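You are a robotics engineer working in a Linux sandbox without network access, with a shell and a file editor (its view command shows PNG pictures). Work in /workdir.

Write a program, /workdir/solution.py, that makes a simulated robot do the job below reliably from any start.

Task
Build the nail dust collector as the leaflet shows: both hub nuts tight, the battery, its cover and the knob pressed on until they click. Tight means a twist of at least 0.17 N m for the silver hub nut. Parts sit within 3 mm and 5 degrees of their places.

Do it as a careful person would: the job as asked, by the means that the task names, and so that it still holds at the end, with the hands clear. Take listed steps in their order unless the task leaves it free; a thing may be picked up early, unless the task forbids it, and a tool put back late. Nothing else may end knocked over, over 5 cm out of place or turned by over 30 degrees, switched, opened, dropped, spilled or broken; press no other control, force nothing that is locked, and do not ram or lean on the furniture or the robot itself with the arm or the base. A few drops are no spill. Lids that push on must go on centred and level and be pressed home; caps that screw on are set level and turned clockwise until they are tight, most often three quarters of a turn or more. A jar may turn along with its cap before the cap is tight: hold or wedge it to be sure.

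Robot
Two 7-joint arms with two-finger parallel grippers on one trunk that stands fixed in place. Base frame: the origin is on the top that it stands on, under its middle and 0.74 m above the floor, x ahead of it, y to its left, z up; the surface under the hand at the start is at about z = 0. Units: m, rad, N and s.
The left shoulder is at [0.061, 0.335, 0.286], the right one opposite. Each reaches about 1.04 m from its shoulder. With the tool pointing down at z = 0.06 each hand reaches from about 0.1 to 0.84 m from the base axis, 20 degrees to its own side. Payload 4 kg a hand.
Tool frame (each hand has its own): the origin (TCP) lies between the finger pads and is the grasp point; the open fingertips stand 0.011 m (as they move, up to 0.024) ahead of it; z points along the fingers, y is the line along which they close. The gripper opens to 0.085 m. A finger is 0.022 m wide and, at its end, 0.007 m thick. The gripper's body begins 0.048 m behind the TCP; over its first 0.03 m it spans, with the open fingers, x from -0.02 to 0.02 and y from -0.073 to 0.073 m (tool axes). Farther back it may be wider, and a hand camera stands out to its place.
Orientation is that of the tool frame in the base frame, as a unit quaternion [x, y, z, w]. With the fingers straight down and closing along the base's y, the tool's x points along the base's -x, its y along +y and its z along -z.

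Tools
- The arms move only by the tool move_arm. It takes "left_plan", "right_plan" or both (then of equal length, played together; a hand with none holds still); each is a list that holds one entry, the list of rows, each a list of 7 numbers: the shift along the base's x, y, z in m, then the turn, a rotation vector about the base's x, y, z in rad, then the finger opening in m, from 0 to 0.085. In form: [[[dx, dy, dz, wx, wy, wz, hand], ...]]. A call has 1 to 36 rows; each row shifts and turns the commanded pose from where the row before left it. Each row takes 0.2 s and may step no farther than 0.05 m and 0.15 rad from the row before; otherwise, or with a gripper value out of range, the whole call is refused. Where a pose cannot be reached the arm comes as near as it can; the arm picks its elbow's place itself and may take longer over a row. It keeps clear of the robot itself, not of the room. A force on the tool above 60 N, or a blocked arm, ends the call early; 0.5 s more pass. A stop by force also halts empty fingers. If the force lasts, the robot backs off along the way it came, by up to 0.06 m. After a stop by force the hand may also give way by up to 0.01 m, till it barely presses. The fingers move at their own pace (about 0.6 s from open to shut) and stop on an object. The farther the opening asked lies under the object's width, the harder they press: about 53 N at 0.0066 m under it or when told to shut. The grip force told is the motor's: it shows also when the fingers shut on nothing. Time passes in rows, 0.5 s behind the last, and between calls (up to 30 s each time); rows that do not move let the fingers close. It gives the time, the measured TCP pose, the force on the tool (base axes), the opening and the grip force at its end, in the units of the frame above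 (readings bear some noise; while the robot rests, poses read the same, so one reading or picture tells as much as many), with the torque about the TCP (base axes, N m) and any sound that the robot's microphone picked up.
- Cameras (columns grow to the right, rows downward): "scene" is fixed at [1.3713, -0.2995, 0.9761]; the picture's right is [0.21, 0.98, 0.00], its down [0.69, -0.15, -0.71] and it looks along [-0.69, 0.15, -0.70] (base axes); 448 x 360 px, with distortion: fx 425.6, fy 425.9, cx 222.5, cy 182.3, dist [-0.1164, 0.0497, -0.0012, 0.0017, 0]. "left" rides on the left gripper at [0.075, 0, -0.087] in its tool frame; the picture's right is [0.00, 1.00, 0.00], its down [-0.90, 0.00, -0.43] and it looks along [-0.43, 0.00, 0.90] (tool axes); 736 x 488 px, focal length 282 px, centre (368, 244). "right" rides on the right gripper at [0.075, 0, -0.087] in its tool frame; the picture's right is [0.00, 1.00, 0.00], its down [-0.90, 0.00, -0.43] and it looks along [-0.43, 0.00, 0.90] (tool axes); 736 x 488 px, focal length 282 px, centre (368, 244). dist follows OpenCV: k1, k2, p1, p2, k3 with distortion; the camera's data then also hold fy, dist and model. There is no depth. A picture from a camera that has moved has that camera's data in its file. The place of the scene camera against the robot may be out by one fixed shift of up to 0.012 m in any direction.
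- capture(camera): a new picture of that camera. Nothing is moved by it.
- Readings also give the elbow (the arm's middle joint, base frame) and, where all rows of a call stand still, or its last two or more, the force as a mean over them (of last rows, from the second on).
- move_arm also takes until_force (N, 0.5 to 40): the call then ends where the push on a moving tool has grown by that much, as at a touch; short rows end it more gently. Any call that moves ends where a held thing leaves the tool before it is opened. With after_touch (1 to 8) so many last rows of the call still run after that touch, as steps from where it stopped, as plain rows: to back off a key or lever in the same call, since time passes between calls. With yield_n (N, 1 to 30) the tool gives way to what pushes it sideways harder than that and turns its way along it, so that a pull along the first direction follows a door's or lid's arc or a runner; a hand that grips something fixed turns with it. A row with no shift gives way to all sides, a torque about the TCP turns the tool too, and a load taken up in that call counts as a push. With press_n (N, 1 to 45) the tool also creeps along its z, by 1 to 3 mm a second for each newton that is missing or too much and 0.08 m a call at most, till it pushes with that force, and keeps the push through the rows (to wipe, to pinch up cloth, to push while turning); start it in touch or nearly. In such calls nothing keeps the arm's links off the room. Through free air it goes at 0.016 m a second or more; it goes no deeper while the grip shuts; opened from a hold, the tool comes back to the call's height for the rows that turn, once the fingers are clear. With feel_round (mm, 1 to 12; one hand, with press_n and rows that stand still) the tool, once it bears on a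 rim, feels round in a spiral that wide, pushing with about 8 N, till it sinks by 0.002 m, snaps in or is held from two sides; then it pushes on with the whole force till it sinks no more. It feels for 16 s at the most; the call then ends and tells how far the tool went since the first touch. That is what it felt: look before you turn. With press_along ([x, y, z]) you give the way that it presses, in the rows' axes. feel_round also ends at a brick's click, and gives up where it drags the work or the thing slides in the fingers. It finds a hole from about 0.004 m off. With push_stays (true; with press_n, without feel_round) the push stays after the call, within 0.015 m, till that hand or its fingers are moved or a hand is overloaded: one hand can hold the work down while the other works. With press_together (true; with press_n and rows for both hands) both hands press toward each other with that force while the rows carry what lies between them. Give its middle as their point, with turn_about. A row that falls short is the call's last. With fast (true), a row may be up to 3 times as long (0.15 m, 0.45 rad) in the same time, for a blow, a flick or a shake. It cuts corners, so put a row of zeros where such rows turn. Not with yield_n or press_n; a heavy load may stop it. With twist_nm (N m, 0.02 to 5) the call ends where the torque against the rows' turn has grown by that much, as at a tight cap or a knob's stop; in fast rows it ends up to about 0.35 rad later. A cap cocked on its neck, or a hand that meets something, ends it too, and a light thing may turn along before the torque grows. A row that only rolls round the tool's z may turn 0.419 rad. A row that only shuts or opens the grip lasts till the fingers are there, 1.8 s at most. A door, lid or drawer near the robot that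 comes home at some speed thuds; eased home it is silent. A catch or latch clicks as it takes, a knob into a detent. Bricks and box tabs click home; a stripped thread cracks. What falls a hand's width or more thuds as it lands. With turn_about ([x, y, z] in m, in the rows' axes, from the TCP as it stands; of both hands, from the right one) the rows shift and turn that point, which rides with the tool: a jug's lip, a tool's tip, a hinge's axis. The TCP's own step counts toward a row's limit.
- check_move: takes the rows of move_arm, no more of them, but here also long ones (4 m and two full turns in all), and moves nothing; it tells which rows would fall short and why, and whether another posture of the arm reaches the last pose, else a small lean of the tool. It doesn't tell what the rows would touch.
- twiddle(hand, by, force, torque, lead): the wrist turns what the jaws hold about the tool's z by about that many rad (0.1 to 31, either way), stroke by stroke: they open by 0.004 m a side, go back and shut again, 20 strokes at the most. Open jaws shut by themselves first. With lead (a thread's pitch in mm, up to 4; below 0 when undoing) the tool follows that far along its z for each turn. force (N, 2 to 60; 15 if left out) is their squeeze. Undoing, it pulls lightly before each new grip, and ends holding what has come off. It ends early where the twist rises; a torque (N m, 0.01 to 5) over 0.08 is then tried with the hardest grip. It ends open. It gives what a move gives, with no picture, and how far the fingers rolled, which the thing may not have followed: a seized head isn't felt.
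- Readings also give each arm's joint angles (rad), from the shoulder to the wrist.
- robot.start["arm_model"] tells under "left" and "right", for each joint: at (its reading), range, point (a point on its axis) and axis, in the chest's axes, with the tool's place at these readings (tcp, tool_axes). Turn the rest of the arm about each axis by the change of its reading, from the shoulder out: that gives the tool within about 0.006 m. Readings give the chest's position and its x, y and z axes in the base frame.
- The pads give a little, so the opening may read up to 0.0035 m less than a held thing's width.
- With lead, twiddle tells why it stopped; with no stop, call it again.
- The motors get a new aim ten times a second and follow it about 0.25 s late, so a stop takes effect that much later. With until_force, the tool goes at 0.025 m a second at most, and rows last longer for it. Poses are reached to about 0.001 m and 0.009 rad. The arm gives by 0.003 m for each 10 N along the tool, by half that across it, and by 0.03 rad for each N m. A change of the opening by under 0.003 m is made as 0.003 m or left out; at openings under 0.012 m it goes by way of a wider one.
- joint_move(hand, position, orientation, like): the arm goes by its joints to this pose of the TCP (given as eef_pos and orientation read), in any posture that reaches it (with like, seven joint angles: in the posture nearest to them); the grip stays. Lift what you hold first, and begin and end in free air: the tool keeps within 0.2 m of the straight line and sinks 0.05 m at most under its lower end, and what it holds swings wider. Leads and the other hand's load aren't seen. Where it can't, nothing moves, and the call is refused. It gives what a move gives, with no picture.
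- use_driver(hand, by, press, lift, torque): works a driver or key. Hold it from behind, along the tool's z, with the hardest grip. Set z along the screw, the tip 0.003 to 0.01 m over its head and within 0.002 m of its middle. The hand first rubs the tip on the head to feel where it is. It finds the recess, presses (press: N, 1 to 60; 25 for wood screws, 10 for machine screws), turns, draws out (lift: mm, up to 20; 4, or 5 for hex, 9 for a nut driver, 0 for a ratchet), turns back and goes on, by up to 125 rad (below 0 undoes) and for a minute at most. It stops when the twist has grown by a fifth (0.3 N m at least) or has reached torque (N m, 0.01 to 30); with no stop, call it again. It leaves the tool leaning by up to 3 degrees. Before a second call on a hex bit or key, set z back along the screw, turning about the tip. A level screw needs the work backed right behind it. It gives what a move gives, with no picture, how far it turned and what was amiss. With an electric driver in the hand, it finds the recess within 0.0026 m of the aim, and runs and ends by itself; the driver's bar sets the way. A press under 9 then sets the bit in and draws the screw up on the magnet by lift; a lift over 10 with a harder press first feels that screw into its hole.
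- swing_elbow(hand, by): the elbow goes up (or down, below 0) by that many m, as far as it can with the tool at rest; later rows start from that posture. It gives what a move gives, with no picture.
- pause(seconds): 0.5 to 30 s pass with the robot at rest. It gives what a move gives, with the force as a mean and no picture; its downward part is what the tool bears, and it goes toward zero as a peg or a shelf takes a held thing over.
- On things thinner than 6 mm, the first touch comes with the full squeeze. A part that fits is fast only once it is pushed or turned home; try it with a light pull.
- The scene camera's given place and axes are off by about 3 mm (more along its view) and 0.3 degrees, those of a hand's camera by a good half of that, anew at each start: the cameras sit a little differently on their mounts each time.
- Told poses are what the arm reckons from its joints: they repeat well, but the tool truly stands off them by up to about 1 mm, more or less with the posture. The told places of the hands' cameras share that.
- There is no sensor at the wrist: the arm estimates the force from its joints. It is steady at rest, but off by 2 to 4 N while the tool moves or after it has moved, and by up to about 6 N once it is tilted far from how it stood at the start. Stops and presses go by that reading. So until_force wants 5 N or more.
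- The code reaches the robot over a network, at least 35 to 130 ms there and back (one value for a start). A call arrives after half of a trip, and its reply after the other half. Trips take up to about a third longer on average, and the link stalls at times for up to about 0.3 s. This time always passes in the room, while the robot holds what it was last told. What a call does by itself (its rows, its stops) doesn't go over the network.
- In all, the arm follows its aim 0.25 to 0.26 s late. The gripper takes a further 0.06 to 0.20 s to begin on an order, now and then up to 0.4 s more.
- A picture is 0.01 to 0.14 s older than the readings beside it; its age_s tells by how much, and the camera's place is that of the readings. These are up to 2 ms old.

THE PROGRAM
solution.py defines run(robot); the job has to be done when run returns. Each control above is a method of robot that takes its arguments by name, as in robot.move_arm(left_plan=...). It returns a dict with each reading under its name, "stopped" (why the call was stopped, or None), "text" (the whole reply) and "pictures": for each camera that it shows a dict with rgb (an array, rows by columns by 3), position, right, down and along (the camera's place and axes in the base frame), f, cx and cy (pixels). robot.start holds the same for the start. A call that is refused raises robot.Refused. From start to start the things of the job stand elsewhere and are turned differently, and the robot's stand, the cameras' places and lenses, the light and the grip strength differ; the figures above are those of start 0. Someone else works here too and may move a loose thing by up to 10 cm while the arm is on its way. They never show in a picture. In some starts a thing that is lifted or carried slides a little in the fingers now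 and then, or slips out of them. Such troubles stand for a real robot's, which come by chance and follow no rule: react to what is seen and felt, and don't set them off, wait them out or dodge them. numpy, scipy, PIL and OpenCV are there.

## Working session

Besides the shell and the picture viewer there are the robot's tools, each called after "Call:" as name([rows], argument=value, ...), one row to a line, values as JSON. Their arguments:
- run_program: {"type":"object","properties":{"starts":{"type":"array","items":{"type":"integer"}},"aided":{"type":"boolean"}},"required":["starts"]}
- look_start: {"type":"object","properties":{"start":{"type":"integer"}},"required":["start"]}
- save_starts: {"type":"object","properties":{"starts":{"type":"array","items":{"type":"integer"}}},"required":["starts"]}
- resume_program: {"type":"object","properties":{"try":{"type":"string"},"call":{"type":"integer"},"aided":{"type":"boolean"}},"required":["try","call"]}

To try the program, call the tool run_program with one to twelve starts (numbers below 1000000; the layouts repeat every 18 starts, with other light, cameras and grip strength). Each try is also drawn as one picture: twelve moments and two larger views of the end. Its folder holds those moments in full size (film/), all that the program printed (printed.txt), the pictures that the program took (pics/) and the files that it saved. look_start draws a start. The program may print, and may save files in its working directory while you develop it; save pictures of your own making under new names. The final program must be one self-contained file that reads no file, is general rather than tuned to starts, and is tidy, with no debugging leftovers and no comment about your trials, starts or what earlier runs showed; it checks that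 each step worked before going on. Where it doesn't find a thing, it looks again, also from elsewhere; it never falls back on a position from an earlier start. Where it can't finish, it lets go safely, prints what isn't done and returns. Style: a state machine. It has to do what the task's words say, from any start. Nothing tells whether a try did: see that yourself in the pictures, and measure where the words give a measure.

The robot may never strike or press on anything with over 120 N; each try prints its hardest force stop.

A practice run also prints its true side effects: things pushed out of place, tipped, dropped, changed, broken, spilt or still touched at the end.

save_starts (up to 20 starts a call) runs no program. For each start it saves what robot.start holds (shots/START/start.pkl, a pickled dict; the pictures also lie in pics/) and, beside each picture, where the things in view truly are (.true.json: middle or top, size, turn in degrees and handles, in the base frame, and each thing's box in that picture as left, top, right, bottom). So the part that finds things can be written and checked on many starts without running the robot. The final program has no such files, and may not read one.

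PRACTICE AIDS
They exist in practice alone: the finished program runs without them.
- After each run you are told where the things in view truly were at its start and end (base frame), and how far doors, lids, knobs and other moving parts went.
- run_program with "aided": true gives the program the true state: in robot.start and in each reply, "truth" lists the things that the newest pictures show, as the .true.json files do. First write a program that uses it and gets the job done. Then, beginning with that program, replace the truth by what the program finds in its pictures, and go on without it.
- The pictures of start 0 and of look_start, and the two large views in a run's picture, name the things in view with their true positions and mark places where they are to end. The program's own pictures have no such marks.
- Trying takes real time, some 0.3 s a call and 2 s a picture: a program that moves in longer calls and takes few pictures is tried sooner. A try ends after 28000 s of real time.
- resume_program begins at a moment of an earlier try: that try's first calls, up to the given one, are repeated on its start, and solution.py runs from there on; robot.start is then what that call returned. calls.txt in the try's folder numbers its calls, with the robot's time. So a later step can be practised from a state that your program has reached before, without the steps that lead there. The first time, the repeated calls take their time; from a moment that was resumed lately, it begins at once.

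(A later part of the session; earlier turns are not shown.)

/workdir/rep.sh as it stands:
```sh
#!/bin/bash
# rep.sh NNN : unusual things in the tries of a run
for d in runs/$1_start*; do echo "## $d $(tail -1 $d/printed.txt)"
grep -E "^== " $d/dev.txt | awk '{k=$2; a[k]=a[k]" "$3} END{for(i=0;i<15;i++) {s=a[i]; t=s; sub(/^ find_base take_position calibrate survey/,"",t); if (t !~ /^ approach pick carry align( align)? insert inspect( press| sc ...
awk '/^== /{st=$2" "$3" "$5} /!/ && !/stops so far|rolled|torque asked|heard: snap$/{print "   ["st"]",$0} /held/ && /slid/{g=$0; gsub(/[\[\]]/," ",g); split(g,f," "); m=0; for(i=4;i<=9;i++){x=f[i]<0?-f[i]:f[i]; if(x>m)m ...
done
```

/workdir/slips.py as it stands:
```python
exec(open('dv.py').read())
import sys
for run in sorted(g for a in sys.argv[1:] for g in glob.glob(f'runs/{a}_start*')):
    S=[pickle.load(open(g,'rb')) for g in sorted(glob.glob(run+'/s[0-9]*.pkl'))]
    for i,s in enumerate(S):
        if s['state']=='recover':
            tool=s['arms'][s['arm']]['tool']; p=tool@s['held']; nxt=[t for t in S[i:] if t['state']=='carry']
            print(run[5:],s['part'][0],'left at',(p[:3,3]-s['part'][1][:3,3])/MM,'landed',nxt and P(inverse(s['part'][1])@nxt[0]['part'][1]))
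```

Call:
run_program(starts=[40,41,42,43,44,45,46,47,48,49,50,51])

```text
start 40: the program ran to its end; ended at 1135 s after 544 calls; force stops 0; side effects: none; picture: runs/018_start40/film.png
truly, at the start (base frame, m): dust collector base middle [0.487, -0.107, 0.029], turned 135.0 degrees; fan motor middle [0.481, 0.149, 0.037], turned 141.0 degrees; fan impeller middle [0.421, 0.067, 0.018], turned 135.0 degrees; pleated dust filter middle [0.336, -0.018, 0.021], turned 135.0 degrees; fan motor middle [0.389, 0.245, 0.037], turned 163.0 degrees; fan impeller middle [0.33, 0.176, 0.018], turned 130.0 degrees; pleated dust filter middle [0.259, 0.059, 0.021], turned 135.0 degrees; fan shroud middle [0.61, -0.301, 0.046], turned 135.0 degrees; steel grille middle [0.761, -0.147, 0.018], turned 135.0 degrees; wrist rest middle [0.687, -0.221, 0.048], turned 135.0 degrees; silver hub nut middle [0.633, -0.06, 0.014], turned 135.0 degrees; silver hub nut middle [0.59, -0.018, 0.014], turned 135.0 degrees; orange battery pack middle [0.661, -0.01, 0.02], turned 135.0 degrees; battery cover middle [0.58, 0.071, 0.015], turned 135.0 degrees; speed knob middle [0.536, 0.034, 0.016], turned 135.0 degrees; dust collector leaflet middle [0.282, -0.253, 0.133], turned 128.0 degrees
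truly, at the end (base frame, m): dust collector base middle [0.487, -0.107, 0.029], turned 135.0 degrees; fan motor middle [0.515, -0.142, 0.049], turned 136.0 degrees; fan impeller middle [0.514, -0.142, 0.056], turned 138.0 degrees; pleated dust filter middle [0.515, -0.141, 0.095], turned 135.0 degrees; fan motor middle [0.452, -0.079, 0.049], turned 137.0 degrees; fan impeller middle [0.452, -0.079, 0.056], turned 131.0 degrees; pleated dust filter middle [0.452, -0.079, 0.095], turned 135.0 degrees; fan shroud middle [0.484, -0.111, 0.072], turned 135.0 degrees; steel grille middle [0.484, -0.111, 0.113], turned 135.0 degrees; wrist rest middle [0.433, -0.161, 0.074], turned 135.0 degrees; silver hub nut middle [0.515, -0.142, 0.072], turned 121.0 degrees; orange battery pack middle [0.566, -0.085, 0.032], turned 135.0 degrees; battery cover middle [0.566, -0.085, 0.041], turned 135.0 degrees; speed knob middle [0.495, -0.014, 0.042], turned 135.0 degrees; dust collector leaflet middle [0.282, -0.253, 0.133], turned 128.0 degrees; dust collector board middle [0.531, -0.063, 0.004], turned 135.0 degrees
the dust collector is built
done 14 real 1932

start 41: the program ran to its end; ended at 1242 s after 580 calls; force stops 0; side effects: none; picture: runs/018_start41/film.png
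truly, at the start (base frame, m): dust collector base middle [0.487, -0.116, 0.029], turned 134.0 degrees; fan motor middle [0.486, 0.14, 0.037], turned 140.0 degrees; fan impeller middle [0.424, 0.06, 0.018], turned 134.0 degrees; pleated dust filter middle [0.338, -0.024, 0.021], turned 134.0 degrees; fan motor middle [0.43, 0.197, 0.037], turned 125.0 degrees; fan impeller middle [0.323, 0.16, 0.018], turned 36.0 degrees; pleated dust filter middle [0.263, 0.054, 0.021], turned 134.0 degrees; fan shroud middle [0.607, -0.312, 0.046], turned 134.0 degrees; steel grille middle [0.761, -0.16, 0.018], turned 134.0 degrees; wrist rest middle [0.686, -0.233, 0.048], turned 134.0 degrees; silver hub nut middle [0.635, -0.071, 0.014], turned 134.0 degrees; silver hub nut middle [0.593, -0.028, 0.014], turned 134.0 degrees; orange battery pack middle [0.664, -0.022, 0.02], turned 134.0 degrees; battery cover middle [0.584, 0.061, 0.015], turned 134.0 degrees; speed knob middle [0.539, 0.025, 0.016], turned 134.0 degrees; dust collector leaflet middle [0.373, -0.345, 0.133], turned 138.0 degrees
truly, at the end (base frame, m): dust collector base middle [0.488, -0.116, 0.029], turned 134.0 degrees; fan motor middle [0.515, -0.151, 0.049], turned 135.0 degrees; fan impeller middle [0.515, -0.151, 0.056], turned 133.0 degrees; pleated dust filter middle [0.516, -0.151, 0.095], turned 134.0 degrees; fan motor middle [0.453, -0.087, 0.049], turned 135.0 degrees; fan impeller middle [0.453, -0.088, 0.056], turned 36.0 degrees; pleated dust filter middle [0.454, -0.087, 0.095], turned 134.0 degrees; fan shroud middle [0.484, -0.119, 0.072], turned 134.0 degrees; steel grille middle [0.484, -0.119, 0.113], turned 134.0 degrees; wrist rest middle [0.433, -0.169, 0.074], turned 134.0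 degrees; silver hub nut middle [0.515, -0.151, 0.072], turned 118.0 degrees; orange battery pack middle [0.567, -0.095, 0.032], turned 134.0 degrees; battery cover middle [0.567, -0.095, 0.041], turned 134.0 degrees; speed knob middle [0.498, -0.023, 0.042], turned 137.0 degrees; dust collector leaflet middle [0.373, -0.345, 0.133], turned 138.0 degrees; dust collector board middle [0.532, -0.073, 0.004], turned 134.0 degrees
the dust collector is built
done 14 real 2002

start 42: the program ran to its end; ended at 1205 s after 568 calls; force stops 0; side effects: none; picture: runs/018_start42/film.png
truly, at the start (base frame, m): dust collector base middle [0.567, 0.113, 0.029], turned -180.0 degrees; fan motor middle [0.381, 0.289, 0.037], turned -174.0 degrees; fan impeller middle [0.397, 0.189, 0.018], turned -180.0 degrees; pleated dust filter middle [0.397, 0.069, 0.021], turned -180.0 degrees; fan motor middle [0.228, 0.292, 0.033], turned -63.0 degrees; fan impeller middle [0.263, 0.171, 0.018], turned 106.0 degrees; pleated dust filter middle [0.289, 0.069, 0.021], turned -180.0 degrees; fan shroud middle [0.791, 0.063, 0.046], turned -180.0 degrees; steel grille middle [0.788, 0.279, 0.018], turned -180.0 degrees; wrist rest middle [0.789, 0.174, 0.048], turned -180.0 degrees; silver hub nut middle [0.637, 0.25, 0.014], turned -180.0 degrees; silver hub nut middle [0.592, 0.255, 0.014], turned -15.0 degrees; orange battery pack middle [0.621, 0.305, 0.02], turned -180.0 degrees; battery cover middle [0.506, 0.304, 0.015], turned -180.0 degrees; speed knob middle [0.483, 0.241, 0.016], turned 134.0 degrees; dust collector leaflet middle [0.629, -0.156, 0.133], turned -169.0 degrees
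truly, at the end (base frame, m): dust collector base middle [0.567, 0.112, 0.029], turned -180.0 degrees; pleated dust filter middle [0.613, 0.107, 0.095], turned 180.0 degrees; pleated dust filter middle [0.523, 0.107, 0.095], turned -180.0 degrees; fan shroud middle [0.568, 0.107, 0.072], turned -180.0 degrees; steel grille middle [0.567, 0.108, 0.113], turned -180.0 degrees; wrist rest middle [0.567, 0.037, 0.074], turned -180.0 degrees; battery cover middle [0.607, 0.184, 0.041], turned -180.0 degrees; speed knob middle [0.507, 0.184, 0.042], turned 135.0 degrees; dust collector leaflet middle [0.629, -0.156, 0.133], turned -169.0 degrees; dust collector board middle [0.567, 0.175, 0.004], turned -180.0 degrees
the dust collector is built
done 14 real 1977

start 43: the program ran to its end; ended at 1116 s after 524 calls; force stops 0; side effects: none; picture: runs/018_start43/film.png
truly, at the start (base frame, m): dust collector base middle [0.487, -0.115, 0.029], turned 136.0 degrees; fan motor middle [0.477, 0.141, 0.037], turned 142.0 degrees; fan impeller middle [0.418, 0.059, 0.018], turned 136.0 degrees; pleated dust filter middle [0.335, -0.028, 0.021], turned 136.0 degrees; fan motor middle [0.421, 0.178, 0.037], turned 39.0 degrees; fan impeller middle [0.288, 0.163, 0.016], turned -42.0 degrees; pleated dust filter middle [0.257, 0.047, 0.021], turned 136.0 degrees; fan shroud middle [0.614, -0.306, 0.046], turned 136.0 degrees; steel grille middle [0.762, -0.149, 0.018], turned 136.0 degrees; wrist rest middle [0.689, -0.225, 0.048], turned 136.0 degrees; silver hub nut middle [0.632, -0.065, 0.014], turned 136.0 degrees; silver hub nut middle [0.589, -0.023, 0.014], turned 136.0 degrees; orange battery pack middle [0.66, -0.015, 0.02],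 turned 136.0 degrees; battery cover middle [0.577, 0.065, 0.015], turned 136.0 degrees; speed knob middle [0.552, 0.01, 0.016], turned -18.0 degrees; dust collector leaflet middle [0.276, -0.29, 0.133], turned 137.0 degrees
truly, at the end (base frame, m): dust collector base middle [0.487, -0.114, 0.029], turned 136.0 degrees; fan motor middle [0.516, -0.149, 0.049], turned 136.0 degrees; fan impeller middle [0.516, -0.149, 0.056], turned 135.0 degrees; pleated dust filter middle [0.516, -0.148, 0.095], turned 136.0 degrees; fan motor middle [0.452, -0.087, 0.049], turned 47.0 degrees; fan impeller middle [0.451, -0.087, 0.056], turned -43.0 degrees; pleated dust filter middle [0.452, -0.087, 0.095], turned 136.0 degrees; fan shroud middle [0.484, -0.118, 0.072], turned 136.0 degrees; steel grille middle [0.484, -0.118, 0.113], turned 136.0 degrees; wrist rest middle [0.434, -0.169, 0.074], turned 136.0 degrees; silver hub nut middle [0.452, -0.087, 0.072], turned 122.0 degrees; silver hub nut middle [0.516, -0.149, 0.072], turned 120.0 degrees; orange battery pack middle [0.566, -0.09, 0.032], turned 136.0 degrees; battery cover middle [0.566, -0.09, 0.041], turned 136.0 degrees; speed knob middle [0.494, -0.021, 0.042], turned -17.0 degrees; dust collector leaflet middle [0.276, -0.29, 0.133], turned 137.0 degrees
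the dust collector is built
done 14 real 1892

start 44: the program ran to its end; ended at 1118 s after 510 calls; force stops 0; side effects: none; picture: runs/018_start44/film.png
truly, at the start (base frame, m): dust collector base middle [0.501, -0.109, 0.029], turned 135.0 degrees; fan motor middle [0.497, 0.147, 0.037], turned 141.0 degrees; fan impeller middle [0.436, 0.066, 0.018], turned 135.0 degrees; pleated dust filter middle [0.351, -0.018, 0.021], turned 135.0 degrees; fan motor middle [0.413, 0.211, 0.037], turned 145.0 degrees; fan impeller middle [0.363, 0.141, 0.018], turned 155.0 degrees; pleated dust filter middle [0.275, 0.059, 0.021], turned 135.0 degrees; fan shroud middle [0.623, -0.303, 0.046], turned 135.0 degrees; steel grille middle [0.775, -0.15, 0.018], turned 135.0 degrees; wrist rest middle [0.7, -0.224, 0.048], turned 135.0 degrees; silver hub nut middle [0.648, -0.062, 0.014], turned 135.0 degrees; silver hub nut middle [0.591, -0.006, 0.014], turned 78.0 degrees; orange battery pack middle [0.676, -0.013, 0.02], turned 135.0 degrees; battery cover middle [0.596, 0.069, 0.015], turned 135.0 degrees; speed knob middle [0.552, 0.033, 0.016], turned 135.0 degrees; dust collector leaflet middle [0.234, -0.229, 0.133], turned 133.0 degrees
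truly, at the end (base frame, m): dust collector base middle [0.502, -0.108, 0.029], turned 135.0 degrees; fan motor middle [0.529, -0.144, 0.049], turned 136.0 degrees; fan impeller middle [0.529, -0.144, 0.056], turned 135.0 degrees; pleated dust filter middle [0.529, -0.143, 0.095], turned 134.0 degrees; fan motor middle [0.467, -0.08, 0.049], turned 136.0 degrees; fan impeller middle [0.466, -0.08, 0.056], turned 155.0 degrees; pleated dust filter middle [0.467, -0.08, 0.095], turned 134.0 degrees; fan shroud middle [0.498, -0.112, 0.072], turned 134.0 degrees; steel grille middle [0.498, -0.112, 0.113], turned 134.0 degrees; wrist rest middle [0.447, -0.162, 0.074], turned 135.0 degrees; silver hub nut middle [0.529, -0.144, 0.072], turned 66.0 degrees; orange battery pack middle [0.581, -0.086, 0.032], turned 135.0 degrees; battery cover middle [0.581, -0.086, 0.041], turned 135.0 degrees; speed knob middle [0.511, -0.015, 0.042], turned 135.0 degrees; dust collector leaflet middle [0.234, -0.229, 0.133], turned 133.0 degrees; dust collector board middle [0.545, -0.065, 0.004], turned 135.0 degrees
the dust collector is built
done 14 real 1936

start 45: the program ran to its end; ended at 1435 s after 739 calls; force stops 0; side effects: none; picture: runs/018_start45/film.png
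truly, at the start (base frame, m): dust collector base middle [0.383, -0.075, 0.029], turned 136.0 degrees; fan motor middle [0.373, 0.181, 0.037], turned 142.0 degrees; fan impeller middle [0.315, 0.098, 0.018], turned 136.0 degrees; pleated dust filter middle [0.231, 0.012, 0.021], turned 136.0 degrees; fan motor middle [0.316, 0.236, 0.037], turned 127.0 degrees; fan impeller middle [0.193, 0.199, 0.018], turned -77.0 degrees; pleated dust filter middle [0.153, 0.087, 0.021], turned 136.0 degrees; fan shroud middle [0.51, -0.267, 0.046], turned 136.0 degrees; steel grille middle [0.658, -0.11, 0.018], turned 136.0 degrees; wrist rest middle [0.586, -0.185, 0.048], turned 136.0 degrees; silver hub nut middle [0.529, -0.025, 0.014], turned 136.0 degrees; silver hub nut middle [0.486, 0.017, 0.014], turned 136.0 degrees; orange battery pack middle [0.556, 0.025, 0.02], turned 136.0 degrees; battery cover middle [0.474, 0.105, 0.015], turned 136.0 degrees; speed knob middle [0.43, 0.067, 0.016], turned 136.0 degrees; dust collector leaflet middle [0.3, -0.322, 0.133], turned 136.0 degrees
truly, at the end (base frame, m): dust collector base middle [0.384, -0.075, 0.029], turned 136.0 degrees; fan motor middle [0.412, -0.11, 0.049], turned 138.0 degrees; fan impeller middle [0.413, -0.11, 0.056], turned 142.0 degrees; pleated dust filter middle [0.412, -0.11, 0.095], turned 135.0 degrees; fan motor middle [0.348, -0.048, 0.049], turned 138.0 degrees; fan impeller middle [0.348, -0.048, 0.056], turned -76.0 degrees; pleated dust filter middle [0.348, -0.047, 0.095], turned 136.0 degrees; fan shroud middle [0.38, -0.078, 0.072], turned 136.0 degrees; steel grille middle [0.38, -0.079, 0.113], turned 136.0 degrees; wrist rest middle [0.331, -0.13, 0.074], turned 136.0 degrees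; silver hub nut middle [0.348, -0.048, 0.072], turned 120.0 degrees; silver hub nut middle [0.412, -0.11, 0.072], turned 121.0 degrees; orange battery pack middle [0.462, -0.051, 0.032], turned 136.0 degrees; battery cover middle [0.462, -0.051, 0.041], turned 136.0 degrees; speed knob middle [0.39, 0.018, 0.042], turned 136.0 degrees; dust collector leaflet middle [0.3, -0.322, 0.133], turned 136.0 degrees
the dust collector is built
done 14 real 2195

start 46: the program ran to its end; ended at 1380 s after 681 calls; force stops 0; side effects: none; picture: runs/018_start46/film.png
truly, at the start (base frame, m): dust collector base middle [0.485, -0.121, 0.029], turned 136.0 degrees; fan motor middle [0.477, 0.135, 0.037], turned 142.0 degrees; fan impeller middle [0.418, 0.053, 0.018], turned 136.0 degrees; pleated dust filter middle [0.334, -0.033, 0.021], turned 136.0 degrees; fan motor middle [0.42, 0.191, 0.037], turned 127.0 degrees; fan impeller middle [0.339, 0.168, 0.018], turned -44.0 degrees; pleated dust filter middle [0.257, 0.043, 0.021], turned 136.0 degrees; fan shroud middle [0.61, -0.314, 0.046], turned 136.0 degrees; steel grille middle [0.76, -0.158, 0.018], turned 136.0 degrees; wrist rest middle [0.687, -0.233, 0.048], turned 136.0 degrees; silver hub nut middle [0.651, -0.098, 0.014], turned 15.0 degrees; silver hub nut middle [0.566, -0.009, 0.014], turned -5.0 degrees; orange battery pack middle [0.659, -0.023, 0.02], turned 136.0 degrees; battery cover middle [0.577, 0.058, 0.015], turned 136.0 degrees; speed knob middle [0.502, 0.04, 0.016], turned 105.0 degrees; dust collector leaflet middle [0.293, -0.303, 0.133], turned 127.0 degrees
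truly, at the end (base frame, m): dust collector base middle [0.486, -0.121, 0.029], turned 136.0 degrees; fan motor middle [0.514, -0.156, 0.049], turned 137.0 degrees; fan impeller middle [0.513, -0.155, 0.056], turned 136.0 degrees; pleated dust filter middle [0.514, -0.155, 0.095], turned 136.0 degrees; fan motor middle [0.45, -0.093, 0.049], turned 137.0 degrees; fan impeller middle [0.45, -0.093, 0.056], turned -46.0 degrees; pleated dust filter middle [0.451, -0.093, 0.095], turned 135.0 degrees; fan shroud middle [0.482, -0.124, 0.072], turned 136.0 degrees; steel grille middle [0.483, -0.124, 0.113], turned 136.0 degrees; wrist rest middle [0.433, -0.175, 0.074], turned 136.0 degrees; silver hub nut middle [0.45, -0.093, 0.072], turned -7.0 degrees; silver hub nut middle [0.514, -0.156, 0.072], turned -23.0 degrees; orange battery pack middle [0.565, -0.098, 0.032], turned 135.0 degrees; battery cover middle [0.565, -0.098, 0.041], turned 136.0 degrees; speed knob middle [0.493, -0.028, 0.042], turned 104.0 degrees; dust collector leaflet middle [0.293, -0.303, 0.133], turned 127.0 degrees
the battery slipped out
the filter slipped out
the dust collector is built
done 14 real 2156

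start 47: the program ran to its end; ended at 1136 s after 521 calls; force stops 0; side effects: none; picture: runs/018_start47/film.png
truly, at the start (base frame, m): dust collector base middle [0.487, -0.107, 0.029], turned 135.0 degrees; fan motor middle [0.481, 0.149, 0.037], turned 141.0 degrees; fan impeller middle [0.421, 0.067, 0.018], turned 135.0 degrees; pleated dust filter middle [0.336, -0.018, 0.021], turned 135.0 degrees; fan motor middle [0.434, 0.201, 0.037], turned 81.0 degrees; fan impeller middle [0.346, 0.168, 0.018], turned -158.0 degrees; pleated dust filter middle [0.259, 0.059, 0.021], turned 135.0 degrees; fan shroud middle [0.61, -0.301, 0.046], turned 135.0 degrees; steel grille middle [0.761, -0.147, 0.018], turned 135.0 degrees; wrist rest middle [0.687, -0.221, 0.048], turned 135.0 degrees; silver hub nut middle [0.633, -0.06, 0.014], turned 135.0 degrees; silver hub nut middle [0.59, -0.018, 0.014], turned 135.0 degrees; orange battery pack middle [0.661, -0.01, 0.02], turned 135.0 degrees; battery cover middle [0.58, 0.071, 0.015], turned 135.0 degrees; speed knob middle [0.536, 0.034, 0.016], turned 135.0 degrees; dust collector leaflet middle [0.3, -0.254, 0.133], turned 134.0 degrees
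truly, at the end (base frame, m): dust collector base middle [0.487, -0.107, 0.029], turned 135.0 degrees; fan motor middle [0.515, -0.142, 0.049], turned 137.0 degrees; fan impeller middle [0.515, -0.142, 0.056], turned 136.0 degrees; pleated dust filter middle [0.516, -0.143, 0.095], turned 135.0 degrees; fan motor middle [0.452, -0.079, 0.049], turned 47.0 degrees; fan impeller middle [0.452, -0.079, 0.056], turned -158.0 degrees; pleated dust filter middle [0.453, -0.079, 0.095], turned 135.0 degrees; fan shroud middle [0.484, -0.111, 0.072], turned 135.0 degrees; steel grille middle [0.484, -0.111, 0.113], turned 135.0 degrees; wrist rest middle [0.433, -0.161, 0.074], turned 135.0 degrees; silver hub nut middle [0.515, -0.142, 0.072], turned 121.0 degrees; orange battery pack middle [0.566, -0.085, 0.032], turned 135.0 degrees; battery cover middle [0.566, -0.085, 0.041], turned 135.0 degrees; speed knob middle [0.495, -0.014, 0.042], turned 135.0 degrees; dust collector leaflet middle [0.3, -0.254, 0.133], turned 134.0 degrees; dust collector board middle [0.531, -0.063, 0.004], turned 135.0 degrees
the dust collector is built
done 14 real 1988

start 48: the program ran to its end; ended at 1161 s after 551 calls; force stops 0; side effects: none; picture: runs/018_start48/film.png
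truly, at the start (base frame, m): dust collector base middle [0.498, -0.12, 0.029], turned 135.0 degrees; fan motor middle [0.493, 0.136, 0.037], turned 141.0 degrees; fan impeller middle [0.433, 0.055, 0.018], turned 135.0 degrees; pleated dust filter middle [0.348, -0.03, 0.021], turned 135.0 degrees; fan motor middle [0.436, 0.193, 0.037], turned 126.0 degrees; fan impeller middle [0.327, 0.154, 0.018], turned 19.0 degrees; pleated dust filter middle [0.271, 0.047, 0.021], turned 135.0 degrees; fan shroud middle [0.621, -0.314, 0.046], turned 135.0 degrees; steel grille middle [0.772, -0.16, 0.018], turned 135.0 degrees; wrist rest middle [0.698, -0.234, 0.048], turned 135.0 degrees; silver hub nut middle [0.645, -0.072, 0.014], turned 135.0 degrees; silver hub nut middle [0.602, -0.03, 0.014], turned 135.0 degrees; orange battery pack middle [0.673, -0.023, 0.02], turned 135.0 degrees; battery cover middle [0.592, 0.058, 0.015], turned 135.0 degrees; speed knob middle [0.548, 0.022, 0.016], turned 135.0 degrees; dust collector leaflet middle [0.28, -0.25, 0.133], turned 142.0 degrees
truly, at the end (base frame, m): dust collector base middle [0.498, -0.119, 0.029], turned 135.0 degrees; fan motor middle [0.526, -0.154, 0.049], turned 135.0 degrees; fan impeller middle [0.526, -0.154, 0.056], turned 133.0 degrees; pleated dust filter middle [0.527, -0.154, 0.095], turned 135.0 degrees; fan motor middle [0.463, -0.091, 0.049], turned 136.0 degrees; fan impeller middle [0.463, -0.092, 0.056], turned 19.0 degrees; pleated dust filter middle [0.464, -0.091, 0.095], turned 135.0 degrees; fan shroud middle [0.495, -0.123, 0.072], turned 135.0 degrees; steel grille middle [0.495, -0.123, 0.113], turned 135.0 degrees; wrist rest middle [0.444, -0.173, 0.074], turned 135.0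 degrees; silver hub nut middle [0.463, -0.091, 0.072], turned 121.0 degrees; silver hub nut middle [0.526, -0.154, 0.072], turned 120.0 degrees; orange battery pack middle [0.578, -0.097, 0.032], turned 135.0 degrees; battery cover middle [0.578, -0.097, 0.041], turned 135.0 degrees; speed knob middle [0.507, -0.026, 0.042], turned 136.0 degrees; dust collector leaflet middle [0.28, -0.25, 0.133], turned 142.0 degrees
the wrist rest slipped out
the dust collector is built
done 14 real 1980

start 49: the program ran to its end; ended at 1091 s after 492 calls; force stops 0; side effects: none; picture: runs/018_start49/film.png
truly, at the start (base frame, m): dust collector base middle [0.575, 0.118, 0.029], turned -178.0 degrees; fan motor middle [0.383, 0.287, 0.037], turned -172.0 degrees; fan impeller middle [0.402, 0.188, 0.018], turned -178.0 degrees; pleated dust filter middle [0.407, 0.068, 0.021], turned -178.0 degrees; fan motor middle [0.278, 0.274, 0.037], turned -46.0 degrees; fan impeller middle [0.25, 0.195, 0.018], turned 178.0 degrees; pleated dust filter middle [0.299, 0.064, 0.021], turned -178.0 degrees; fan shroud middle [0.801, 0.076, 0.046], turned -178.0 degrees; steel grille middle [0.791, 0.292, 0.018], turned -178.0 degrees; wrist rest middle [0.795, 0.187, 0.048], turned -178.0 degrees; silver hub nut middle [0.64, 0.257, 0.014], turned -178.0 degrees; silver hub nut middle [0.58, 0.255, 0.014], turned -178.0 degrees; orange battery pack middle [0.623, 0.312, 0.02], turned -178.0 degrees; battery cover middle [0.508, 0.307, 0.015], turned -178.0 degrees; speed knob middle [0.505, 0.25, 0.016], turned -178.0 degrees; dust collector leaflet middle [0.555, -0.168, 0.133], turned -171.0 degrees
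truly, at the end (base frame, m): dust collector base middle [0.576, 0.117, 0.029], turned -178.0 degrees; pleated dust filter middle [0.621, 0.114, 0.095], turned -178.0 degrees; pleated dust filter middle [0.532, 0.111, 0.095], turned -178.0 degrees; fan shroud middle [0.576, 0.112, 0.072], turned -178.0 degrees; steel grille middle [0.576, 0.113, 0.113], turned -178.0 degrees; wrist rest middle [0.579, 0.041, 0.074], turned -178.0 degrees; battery cover middle [0.613, 0.191, 0.041], turned -177.0 degrees; speed knob middle [0.513, 0.187, 0.042], turned -177.0 degrees; dust collector leaflet middle [0.555, -0.168, 0.133], turned -171.0 degrees; dust collector board middle [0.573, 0.179, 0.004], turned -178.0 degrees
the dust collector is built
done 14 real 1885

start 50: the program ran to its end; ended at 1131 s after 510 calls; force stops 0; side effects: none; picture: runs/018_start50/film.png
truly, at the start (base frame, m): dust collector base middle [0.515, -0.117, 0.029], turned 1.0 degrees; fan motor middle [0.702, -0.292, 0.037], turned 7.0 degrees; fan impeller middle [0.686, -0.192, 0.018], turned 1.0 degrees; pleated dust filter middle [0.684, -0.072, 0.021], turned 1.0 degrees; fan motor middle [0.818, -0.294, 0.037], turned 126.0 degrees; fan impeller middle [0.802, -0.166, 0.018], turned 87.0 degrees; pleated dust filter middle [0.792, -0.07, 0.021], turned 1.0 degrees; fan shroud middle [0.29, -0.07, 0.046], turned 1.0 degrees; steel grille middle [0.295, -0.286, 0.018], turned 1.0 degrees; wrist rest middle [0.293, -0.181, 0.048], turned 1.0 degrees; silver hub nut middle [0.446, -0.255, 0.014], turned 1.0 degrees; silver hub nut middle [0.506, -0.254, 0.014], turned 1.0 degrees; orange battery pack middle [0.462, -0.309, 0.02], turned 1.0 degrees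; battery cover middle [0.577, -0.308, 0.015], turned 1.0 degrees; speed knob middle [0.581, -0.251, 0.016], turned 1.0 degrees; dust collector leaflet middle [0.52, 0.165, 0.133], turned -8.0 degrees
truly, at the end (base frame, m): dust collector base middle [0.515, -0.117, 0.029], turned 1.0 degrees; fan motor middle [0.47, -0.112, 0.049], turned 2.0 degrees; fan impeller middle [0.47, -0.113, 0.056], turned 3.0 degrees; pleated dust filter middle [0.471, -0.112, 0.095], turned 1.0 degrees; fan motor middle [0.56, -0.111, 0.049], turned 92.0 degrees; pleated dust filter middle [0.56, -0.112, 0.095], turned 1.0 degrees; fan shroud middle [0.515, -0.112, 0.072], turned 1.0 degrees; steel grille middle [0.515, -0.112, 0.113], turned 1.0 degrees; wrist rest middle [0.514, -0.041, 0.074], turned 1.0 degrees; silver hub nut middle [0.56, -0.111, 0.072], turned -16.0 degrees; silver hub nut middle [0.47, -0.112, 0.072], turned -15.0 degrees; orange battery pack middle [0.476, -0.189, 0.032], turned 0.0 degrees; battery cover middle [0.476, -0.189, 0.041], turned 1.0 degrees; speed knob middle [0.576, -0.188, 0.042], turned 0.0 degrees; dust collector leaflet middle [0.52, 0.165, 0.133], turned -8.0 degrees; dust collector board middle [0.516, -0.179, 0.004], turned 1.0 degrees
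the dust collector is built
done 14 real 1923

start 51: the program ran to its end; ended at 1254 s after 604 calls; force stops 0; side effects: none; picture: runs/018_start51/film.png
truly, at the start (base frame, m): dust collector base middle [0.503, -0.114, 0.029], turned 136.0 degrees; fan motor middle [0.495, 0.142, 0.037], turned 142.0 degrees; fan impeller middle [0.435, 0.06, 0.018], turned 136.0 degrees; pleated dust filter middle [0.351, -0.026, 0.021], turned 136.0 degrees; fan motor middle [0.397, 0.238, 0.037], turned 1.0 degrees; fan impeller middle [0.36, 0.134, 0.018], turned 156.0 degrees; pleated dust filter middle [0.274, 0.05, 0.021], turned 136.0 degrees; fan shroud middle [0.628, -0.306, 0.046], turned 136.0 degrees; steel grille middle [0.778, -0.151, 0.018], turned 136.0 degrees; wrist rest middle [0.704, -0.226, 0.048], turned 136.0 degrees; silver hub nut middle [0.649, -0.065, 0.014], turned 136.0 degrees; silver hub nut middle [0.579, -0.011, 0.014], turned 148.0 degrees; orange battery pack middle [0.676, -0.015, 0.02], turned 136.0 degrees; battery cover middle [0.594, 0.065, 0.015], turned 136.0 degrees; speed knob middle [0.525, 0.05, 0.016], turned -26.0 degrees; dust collector leaflet middle [0.289, -0.288, 0.133], turned 125.0 degrees
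truly, at the end (base frame, m): dust collector base middle [0.503, -0.114, 0.029], turned 136.0 degrees; fan motor middle [0.532, -0.148, 0.049], turned 136.0 degrees; fan impeller middle [0.531, -0.149, 0.056], turned 134.0 degrees; pleated dust filter middle [0.532, -0.148, 0.095], turned 136.0 degrees; fan motor middle [0.468, -0.086, 0.049], turned 46.0 degrees; fan impeller middle [0.468, -0.086, 0.056], turned 155.0 degrees; pleated dust filter middle [0.469, -0.086, 0.095], turned 136.0 degrees; fan shroud middle [0.5, -0.117, 0.072], turned 136.0 degrees; steel grille middle [0.5, -0.117, 0.113], turned 136.0 degrees; wrist rest middle [0.45, -0.168, 0.074], turned 136.0 degrees; silver hub nut middle [0.468, -0.086, 0.072], turned 119.0 degrees; silver hub nut middle [0.532, -0.148, 0.072], turned 128.0 degrees; orange battery pack middle [0.582, -0.09, 0.032], turned 136.0 degrees; battery cover middle [0.582, -0.09, 0.041], turned 136.0 degrees; speed knob middle [0.511, -0.02, 0.042], turned -26.0 degrees; dust collector leaflet middle [0.289, -0.288, 0.133], turned 125.0 degrees
the dust collector is built
done 14 real 2046
```

```bash
cd /workdir; rm -rf src_old6; cp -r src src_old6; ./rep.sh 018; python slips.py 018; df -h . | tail -1
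```

```text
## runs/018_start40 done 14 real 1932
   6  approach survey approach pick carry align insert inspect press tick_off
 [0 calibrate 6] fit base 0.25 [ 1.69 1.39 0. -0.1 0. ]
 [0 calibrate 6] fit base 0.41 [ 0.21 0.06 -0. -0.13 0. ]
 [0 calibrate 6] fit base 0.25 [-1.68 -1.37 0. -0.14 0. ]
 [4 inspect 181] fit hub nut 0.48 [ 0.28 -0.94 0. 0. 0. ]
 [5 inspect 235] fit hub nut 0.5 [-0.88 -0.59 0. -0. 0. ]
 [6 approach 260] fit battery 0.23 [-0.71 -0.83 -0. -0.96 0. ]
 [6 inspect 300] fit battery 0.35 [-0.4 0.54 0. 0.03 0. ]
 [13 inspect 525] fit wrist rest 0.42 [ 0.12 0.38 -0. 0.17 0. ]
## runs/018_start41 done 14 real 2002
   1  approach survey approach pick carry align align insert inspect tick_off
 [0 calibrate 6] fit base 0.52 [ 0.12 0.13 -0.01 -0.19 0. ]
 [0 calibrate 6] fit base 0.26 [-1.17 -0.8 0. 0. 0. ]
 [0 calibrate 6] fit base 0.39 [-0.11 -0.06 -0. -0.06 0. ]
 [0 calibrate 6] fit base 0.29 [ 2.06 0.9 0. -0.02 0. ]
 [1 approach 98] fit motor 0.19 [ 0.17 -0.14 -0. 1.21 0. ]
 [4 inspect 217] fit hub nut 0.47 [-0.5 -0.35 0. -0. 0. ]
 [5 inspect 267] fit hub nut 0.49 [ 0.12 -0.85 0. -0. 0. ]
 [6 inspect 320] fit battery 0.36 [-0.02 0.69 0. 0.03 0. ]
 [13 inspect 553] fit wrist rest 0.44 [ 0.08 0.64 -0. 0.3 0. ]
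 [13 inspect 553] fit wrist rest 0.4 [-0.07 -0.37 -0. 0.27 0. ]
 [13 inspect 553] fit wrist rest 0.33 [-0.01 0.27 -0. 0.3 0. ]
## runs/018_start42 done 14 real 1977
   1  approach pick set_down survey approach survey approach pick carry align insert inspect tick_off
 [0 calibrate 6] fit base 0.44 [-1.49 1.32 0. -0.09 0. ]
 [0 calibrate 6] fit base 0.31 [ 2.8 0.41 -0. -0.02 0. ]
 [0 calibrate 6] fit base 0.34 [ 0.96 -1.31 0. -0.21 0. ]
 [0 calibrate 6] fit base 0.31 [-2.77 -0.39 -0. 0.02 0. ]
 [1 pick 81] fit motor 0.52 [-1.07 -0.2 -0. -0.71 0. ]
 [1 approach 107] fit motor 0.5 [-3.13 -2.6 0. -1.42 0. ]
 [6 inspect 320] fit battery 0.46 [-0. -0.26 0. -0.04 0. ]
 [6 inspect 320] fit battery 0.42 [-0.56 0.98 0. -0.29 0. ]
 [6 inspect 320] fit battery 0.43 [-0.44 -1.16 0. -0.23 0. ]
 [13 inspect 549] fit wrist rest 0.45 [-0.03 -0.47 -0. -0.28 0. ]
## runs/018_start43 done 14 real 1892
 [0 calibrate 6] fit base 0.51 [ 0.81 0.37 -0.01 0.03 0. ]
 [0 calibrate 6] fit base 0.28 [-1.12 -1.04 0. -0.56 0. ]
 [0 calibrate 6] fit base 0.39 [-0.69 -0.03 -0.01 0.05 0. ]
 [0 calibrate 6] fit base 0.31 [ 2.32 0.76 0.01 -0.17 0. ]
 [5 inspect 237] fit hub nut 0.45 [-0.89 -0.49 0. -0. 0. ]
 [5 inspect 237] fit hub nut 0.54 [ 0. -0.98 0. -0. 0. ]
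 [6 inspect 290] fit battery 0.38 [-0.04 0.83 0. 0.25 0. ]
 [13 inspect 505] fit wrist rest 0.44 [ 0.07 0.34 -0. 0.07 0. ]
## runs/018_start44 done 14 real 1936
 [0 calibrate 6] fit base 0.48 [ 1.31 0.74 -0. -0.03 0.01]
 [0 calibrate 6] fit base 0.22 [ 0.06 -3.1 0. -0.25 0. ]
 [0 calibrate 6] fit base 0.36 [-1.24 -0.91 0. -0.13 0. ]
 [0 calibrate 6] fit base 0.2 [0.06 1.01 0. 0.21 0. ]
 [5 inspect 216] fit hub nut 0.5 [ 0.25 -1.04 0. 0. 0. ]
 [6 inspect 268] fit battery 0.43 [-0.04 0.65 0. 0.22 0. ]
 [13 inspect 491] fit wrist rest 0.47 [ 0.06 0. -0. 0.31 0. ]
## runs/018_start45 done 14 real 2195
   0  find_base take_position calibrate survey approach pick approach pick approach pick approach pick approach pick approach survey approach pick carry align insert inspect tick_off
   6  approach pick approach survey approach pick carry align insert inspect press tick_off
 [0 calibrate 6] fit base 0.5 [-0.25 0.25 0.01 0.1 0. ]
 [0 calibrate 6] fit base 0.25 [-1.22 2.27 0. 0.18 0. ]
 [0 calibrate 6] fit base 0.37 [ 0.21 -0.35 0.01 0.1 0. ]
 [0 calibrate 6] fit base 0.22 [ 1.21 -0.29 0. 0.37 0. ]
 [0 approach 146] fit motor 0.51 [ 0.7 -0.01 -0. -0.71 0. ]
 [0 pick 150] fit motor 0.4 [-0.36 -0.92 -0. -1.29 0. ]
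 [0 pick 163] fit motor 0.4 [-0.37 -1.16 -0. -0.48 0. ]
 [0 approach 170] fit motor 0.54 [-0.29 -0.42 -0. 0.31 0. ]
 [0 pick 175] fit motor 0.39 [-0.4 -0.81 -0. -0.72 0. ]
 [0 approach 183] fit motor 0.54 [0. 0.25 0. 0.57 0. ]
 [0 pick 188] fit motor 0.43 [-0.41 -1.15 -0. -0.6 0. ]
 [0 pick 201] fit motor 0.38 [-0.3 -1.04 -0. -0.74 0. ]
 [0 approach 209] fit motor 0.51 [-0.02 0.52 -0. 0.33 0. ]
 [0 approach 230] fit motor 0.54 [ 0.65 -0.49 0. 0.61 0. ]
 [1 inspect 282] fit motor 0.54 [ 0.53 -0.12 0. 0.15 0. ]
 [4 align 348] held 0.82 slid [-0.08 0.03 0.2 ] [ 0. 1.24 -0. ]
 [4 inspect 357] fit hub nut 0.45 [-0.78 -0.48 0. -0. 0. ]
 [4 inspect 357] fit hub nut 0.38 [ 0.05 0.01 0. -0. 0. ]
 [5 inspect 407] fit hub nut 0.46 [-0.7 -0.54 0. -0. 0. ]
 [5 inspect 407] fit hub nut 0.45 [ 0.3 -1.03 0. -0. 0. ]
 [6 pick 444] fit battery 0.22 [ 1.37 -1.49 -0. -1.49 0. ]
 [6 approach 451] fit battery 0.22 [-0.69 -2.31 0. -3.01 0. ]
 [6 inspect 492] fit battery 0.34 [-0.48 0.53 0. 0.03 0. ]
 [13 inspect 714] fit wrist rest 0.39 [ 0.04 0.22 -0. 0.32 0. ]
 [13 inspect 714] fit wrist rest 0.48 [-0.08 -0.55 -0. 0.34 0. ]
 [13 inspect 714] fit wrist rest 0.47 [-0.06 -0.46 -0. 0.12 0. ]
## runs/018_start46 done 14 real 2156
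   6  approach pick carry recover survey approach pick carry align insert inspect press tick_off
   10  approach pick carry recover survey approach pick carry align insert inspect tick_off
 [0 calibrate 6] fit base 0.47 [-0.94 -0.43 0. 0.12 0. ]
 [0 calibrate 6] fit base 0.31 [ 1.24 1.06 0.01 -0.24 0. ]
 [0 calibrate 6] fit base 0.39 [1.03 0.47 0. 0.21 0. ]
 [0 calibrate 6] fit base 0.31 [-1.02 -1.02 0. -0.26 0. ]
 [1 align 169] held 0.73 slid [-0.67 -0.13 3.71] [-0.02 0.31 0.01]
 [4 align 247] held 0.86 slid [-0.14 0. 0.23] [-0. 1.27 -0. ]
 [4 inspect 256] fit hub nut 0.44 [ 0.16 -0.71 0. -0. 0. ]
 [5 inspect 308] fit hub nut 0.5 [-0.55 -0.35 0. -0. 0. ]
 [6 carry 352] ! 353 stopped in row 3 (right hand): the held thing left the tool; the commanded pose is now the measured one
 [6 inspect 391] fit battery 0.35 [-0.03 0.73 0. 0.02 0. ]
 [10 carry 543] ! 544 stopped in row 5 (right hand): the held thing left the tool; the commanded pose is now the measured one
 [13 inspect 657] fit wrist rest 0.48 [ 0.18 0.4 -0. 0.28 0. ]
 [13 inspect 657] fit wrist rest 0.46 [0.16 1.32 0. 0.4 0. ]
 [13 inspect 657] fit wrist rest 0.45 [-0.06 0.15 -0. 0.08 0. ]
## runs/018_start47 done 14 real 1988
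 [0 calibrate 6] fit base 0.5 [0.43 0.19 0. 0.1 0. ]
 [0 calibrate 6] fit base 0.26 [ 1.81 1.63 -0. 0.28 0. ]
 [0 calibrate 6] fit base 0.37 [-0.83 -0.45 -0. 0.04 0.01]
 [0 calibrate 6] fit base 0.26 [-1.88 -1.88 0. 0.04 0. ]
 [6 inspect 277] fit battery 0.46 [-0.1 0.81 0. -0.01 0. ]
 [13 inspect 502] fit wrist rest 0.49 [ 0.08 0.54 -0. 0.08 0. ]
## runs/018_start48 done 14 real 1980
   13  approach pick carry recover survey approach pick carry align insert inspect press tick_off
 [0 calibrate 6] fit base 0.21 [ 0.88 -1.13 0. -0.04 0. ]
 [0 calibrate 6] fit base 0.39 [ 0.35 0.42 0.01 -0.16 0. ]
 [0 calibrate 6] fit base 0.2 [ 1.54 0.81 0. -0.91 0. ]
 [6 inspect 281] fit battery 0.39 [-0. 0.85 0. 0.15 0. ]
 [8 align 368] held 0.85 slid [-0.07 -0.02 4.1 ] [ 0.01 -0.22 -0.15]
 [13 carry 500] ! 501 stopped in row 4 (right hand): the held thing left the tool; the commanded pose is now the measured one
 [13 inspect 533] fit wrist rest 0.41 [ 0.1 0.26 -0. 0.15 0. ]
## runs/018_start49 done 14 real 1885
 [0 calibrate 6] fit base 0.46 [-0.75 -0.77 -0. -0.06 0. ]
 [0 calibrate 6] fit base 0.29 [ 1.83 0.61 -0. 0.07 0. ]
 [0 calibrate 6] fit base 0.32 [ 0.81 0.41 -0. -0.05 0. ]
 [0 calibrate 6] fit base 0.28 [-1.82 -0.21 0. 0.09 0. ]
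 [13 inspect 473] fit wrist rest 0.46 [-0.11 -0.93 -0. -0.29 0. ]
## runs/018_start50 done 14 real 1923
   7  approach survey approach pick carry align insert inspect press tick_off
 [0 calibrate 6] fit base 0.32 [2.81 0.4 0.01 0.33 0. ]
 [0 calibrate 6] fit base 0.35 [ 0.13 0.03 -0.01 0.01 0.01]
 [0 calibrate 6] fit base 0.31 [-2.8 0. 0. 0.35 0. ]
 [6 inspect 243] fit battery 0.48 [ 0.2 -0.42 0. -0.32 0. ]
 [6 inspect 243] fit battery 0.37 [-0.09 -0.91 0. 0.24 0. ]
 [6 inspect 243] fit battery 0.44 [ 0.37 0.84 0. -0.09 0. ]
 [7 approach 271] fit knob 0.14 [ 1.06 -1.61 -0. -0. 0. ]
 [13 inspect 489] fit wrist rest 0.41 [-0.07 0.8 -0. 0.02 0. ]
## runs/018_start51 done 14 real 2046
   4  approach pick approach survey approach pick carry align insert inspect screw screw screw screw tick_off
 [0 calibrate 6] fit base 0.52 [ 0.36 0.19 -0. 0.05 0.01]
 [0 calibrate 6] fit base 0.21 [ 1.59 -0.05 -0. 0.17 0. ]
 [0 calibrate 6] fit base 0.38 [-0.35 -0.23 -0. 0.04 0. ]
 [0 calibrate 6] fit base 0.23 [-1.61 -1.54 -0. 0.13 0. ]
 [4 pick 183] fit hub nut 0.23 [-0.88 0.48 -0. 0. 0. ]
 [4 approach 191] fit hub nut 0.14 [-1.72 -3.02 -0. -0. 0. ]
 [4 align 230] held 0.82 slid [-0.06 0.01 0.18] [0. 1.24 0. ]
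 [4 inspect 236] fit hub nut 0.54 [ 0.04 -0.43 0. 0. 0. ]
 [6 inspect 348] fit battery 0.37 [ 0.04 0.85 0. -0.09 0. ]
 [13 inspect 579] fit wrist rest 0.45 [ 0.09 0.45 -0. 0.08 0. ]
 [13 inspect 579] fit wrist rest 0.32 [0.07 0.22 0. 1.47 0. ]
 [13 inspect 579] fit wrist rest 0.46 [-0.06 0.54 -0. 0. 0. ]
018_start46 battery left at [-0.46  0.02 38.2 ] landed [-2.33  5.21  0.    1.19  0.  ]
018_start46 filter left at [ 0.33 -0.38 55.5 ] landed [-0.18 -0.08  0.    0.6   0.  ]
018_start48 wrist rest left at [-0.65  0.02 54.5 ] landed [ 0.8  -0.25 -0.    1.05  0.  ]
/dev/vda        252G  9.6G   72G  12% /
```

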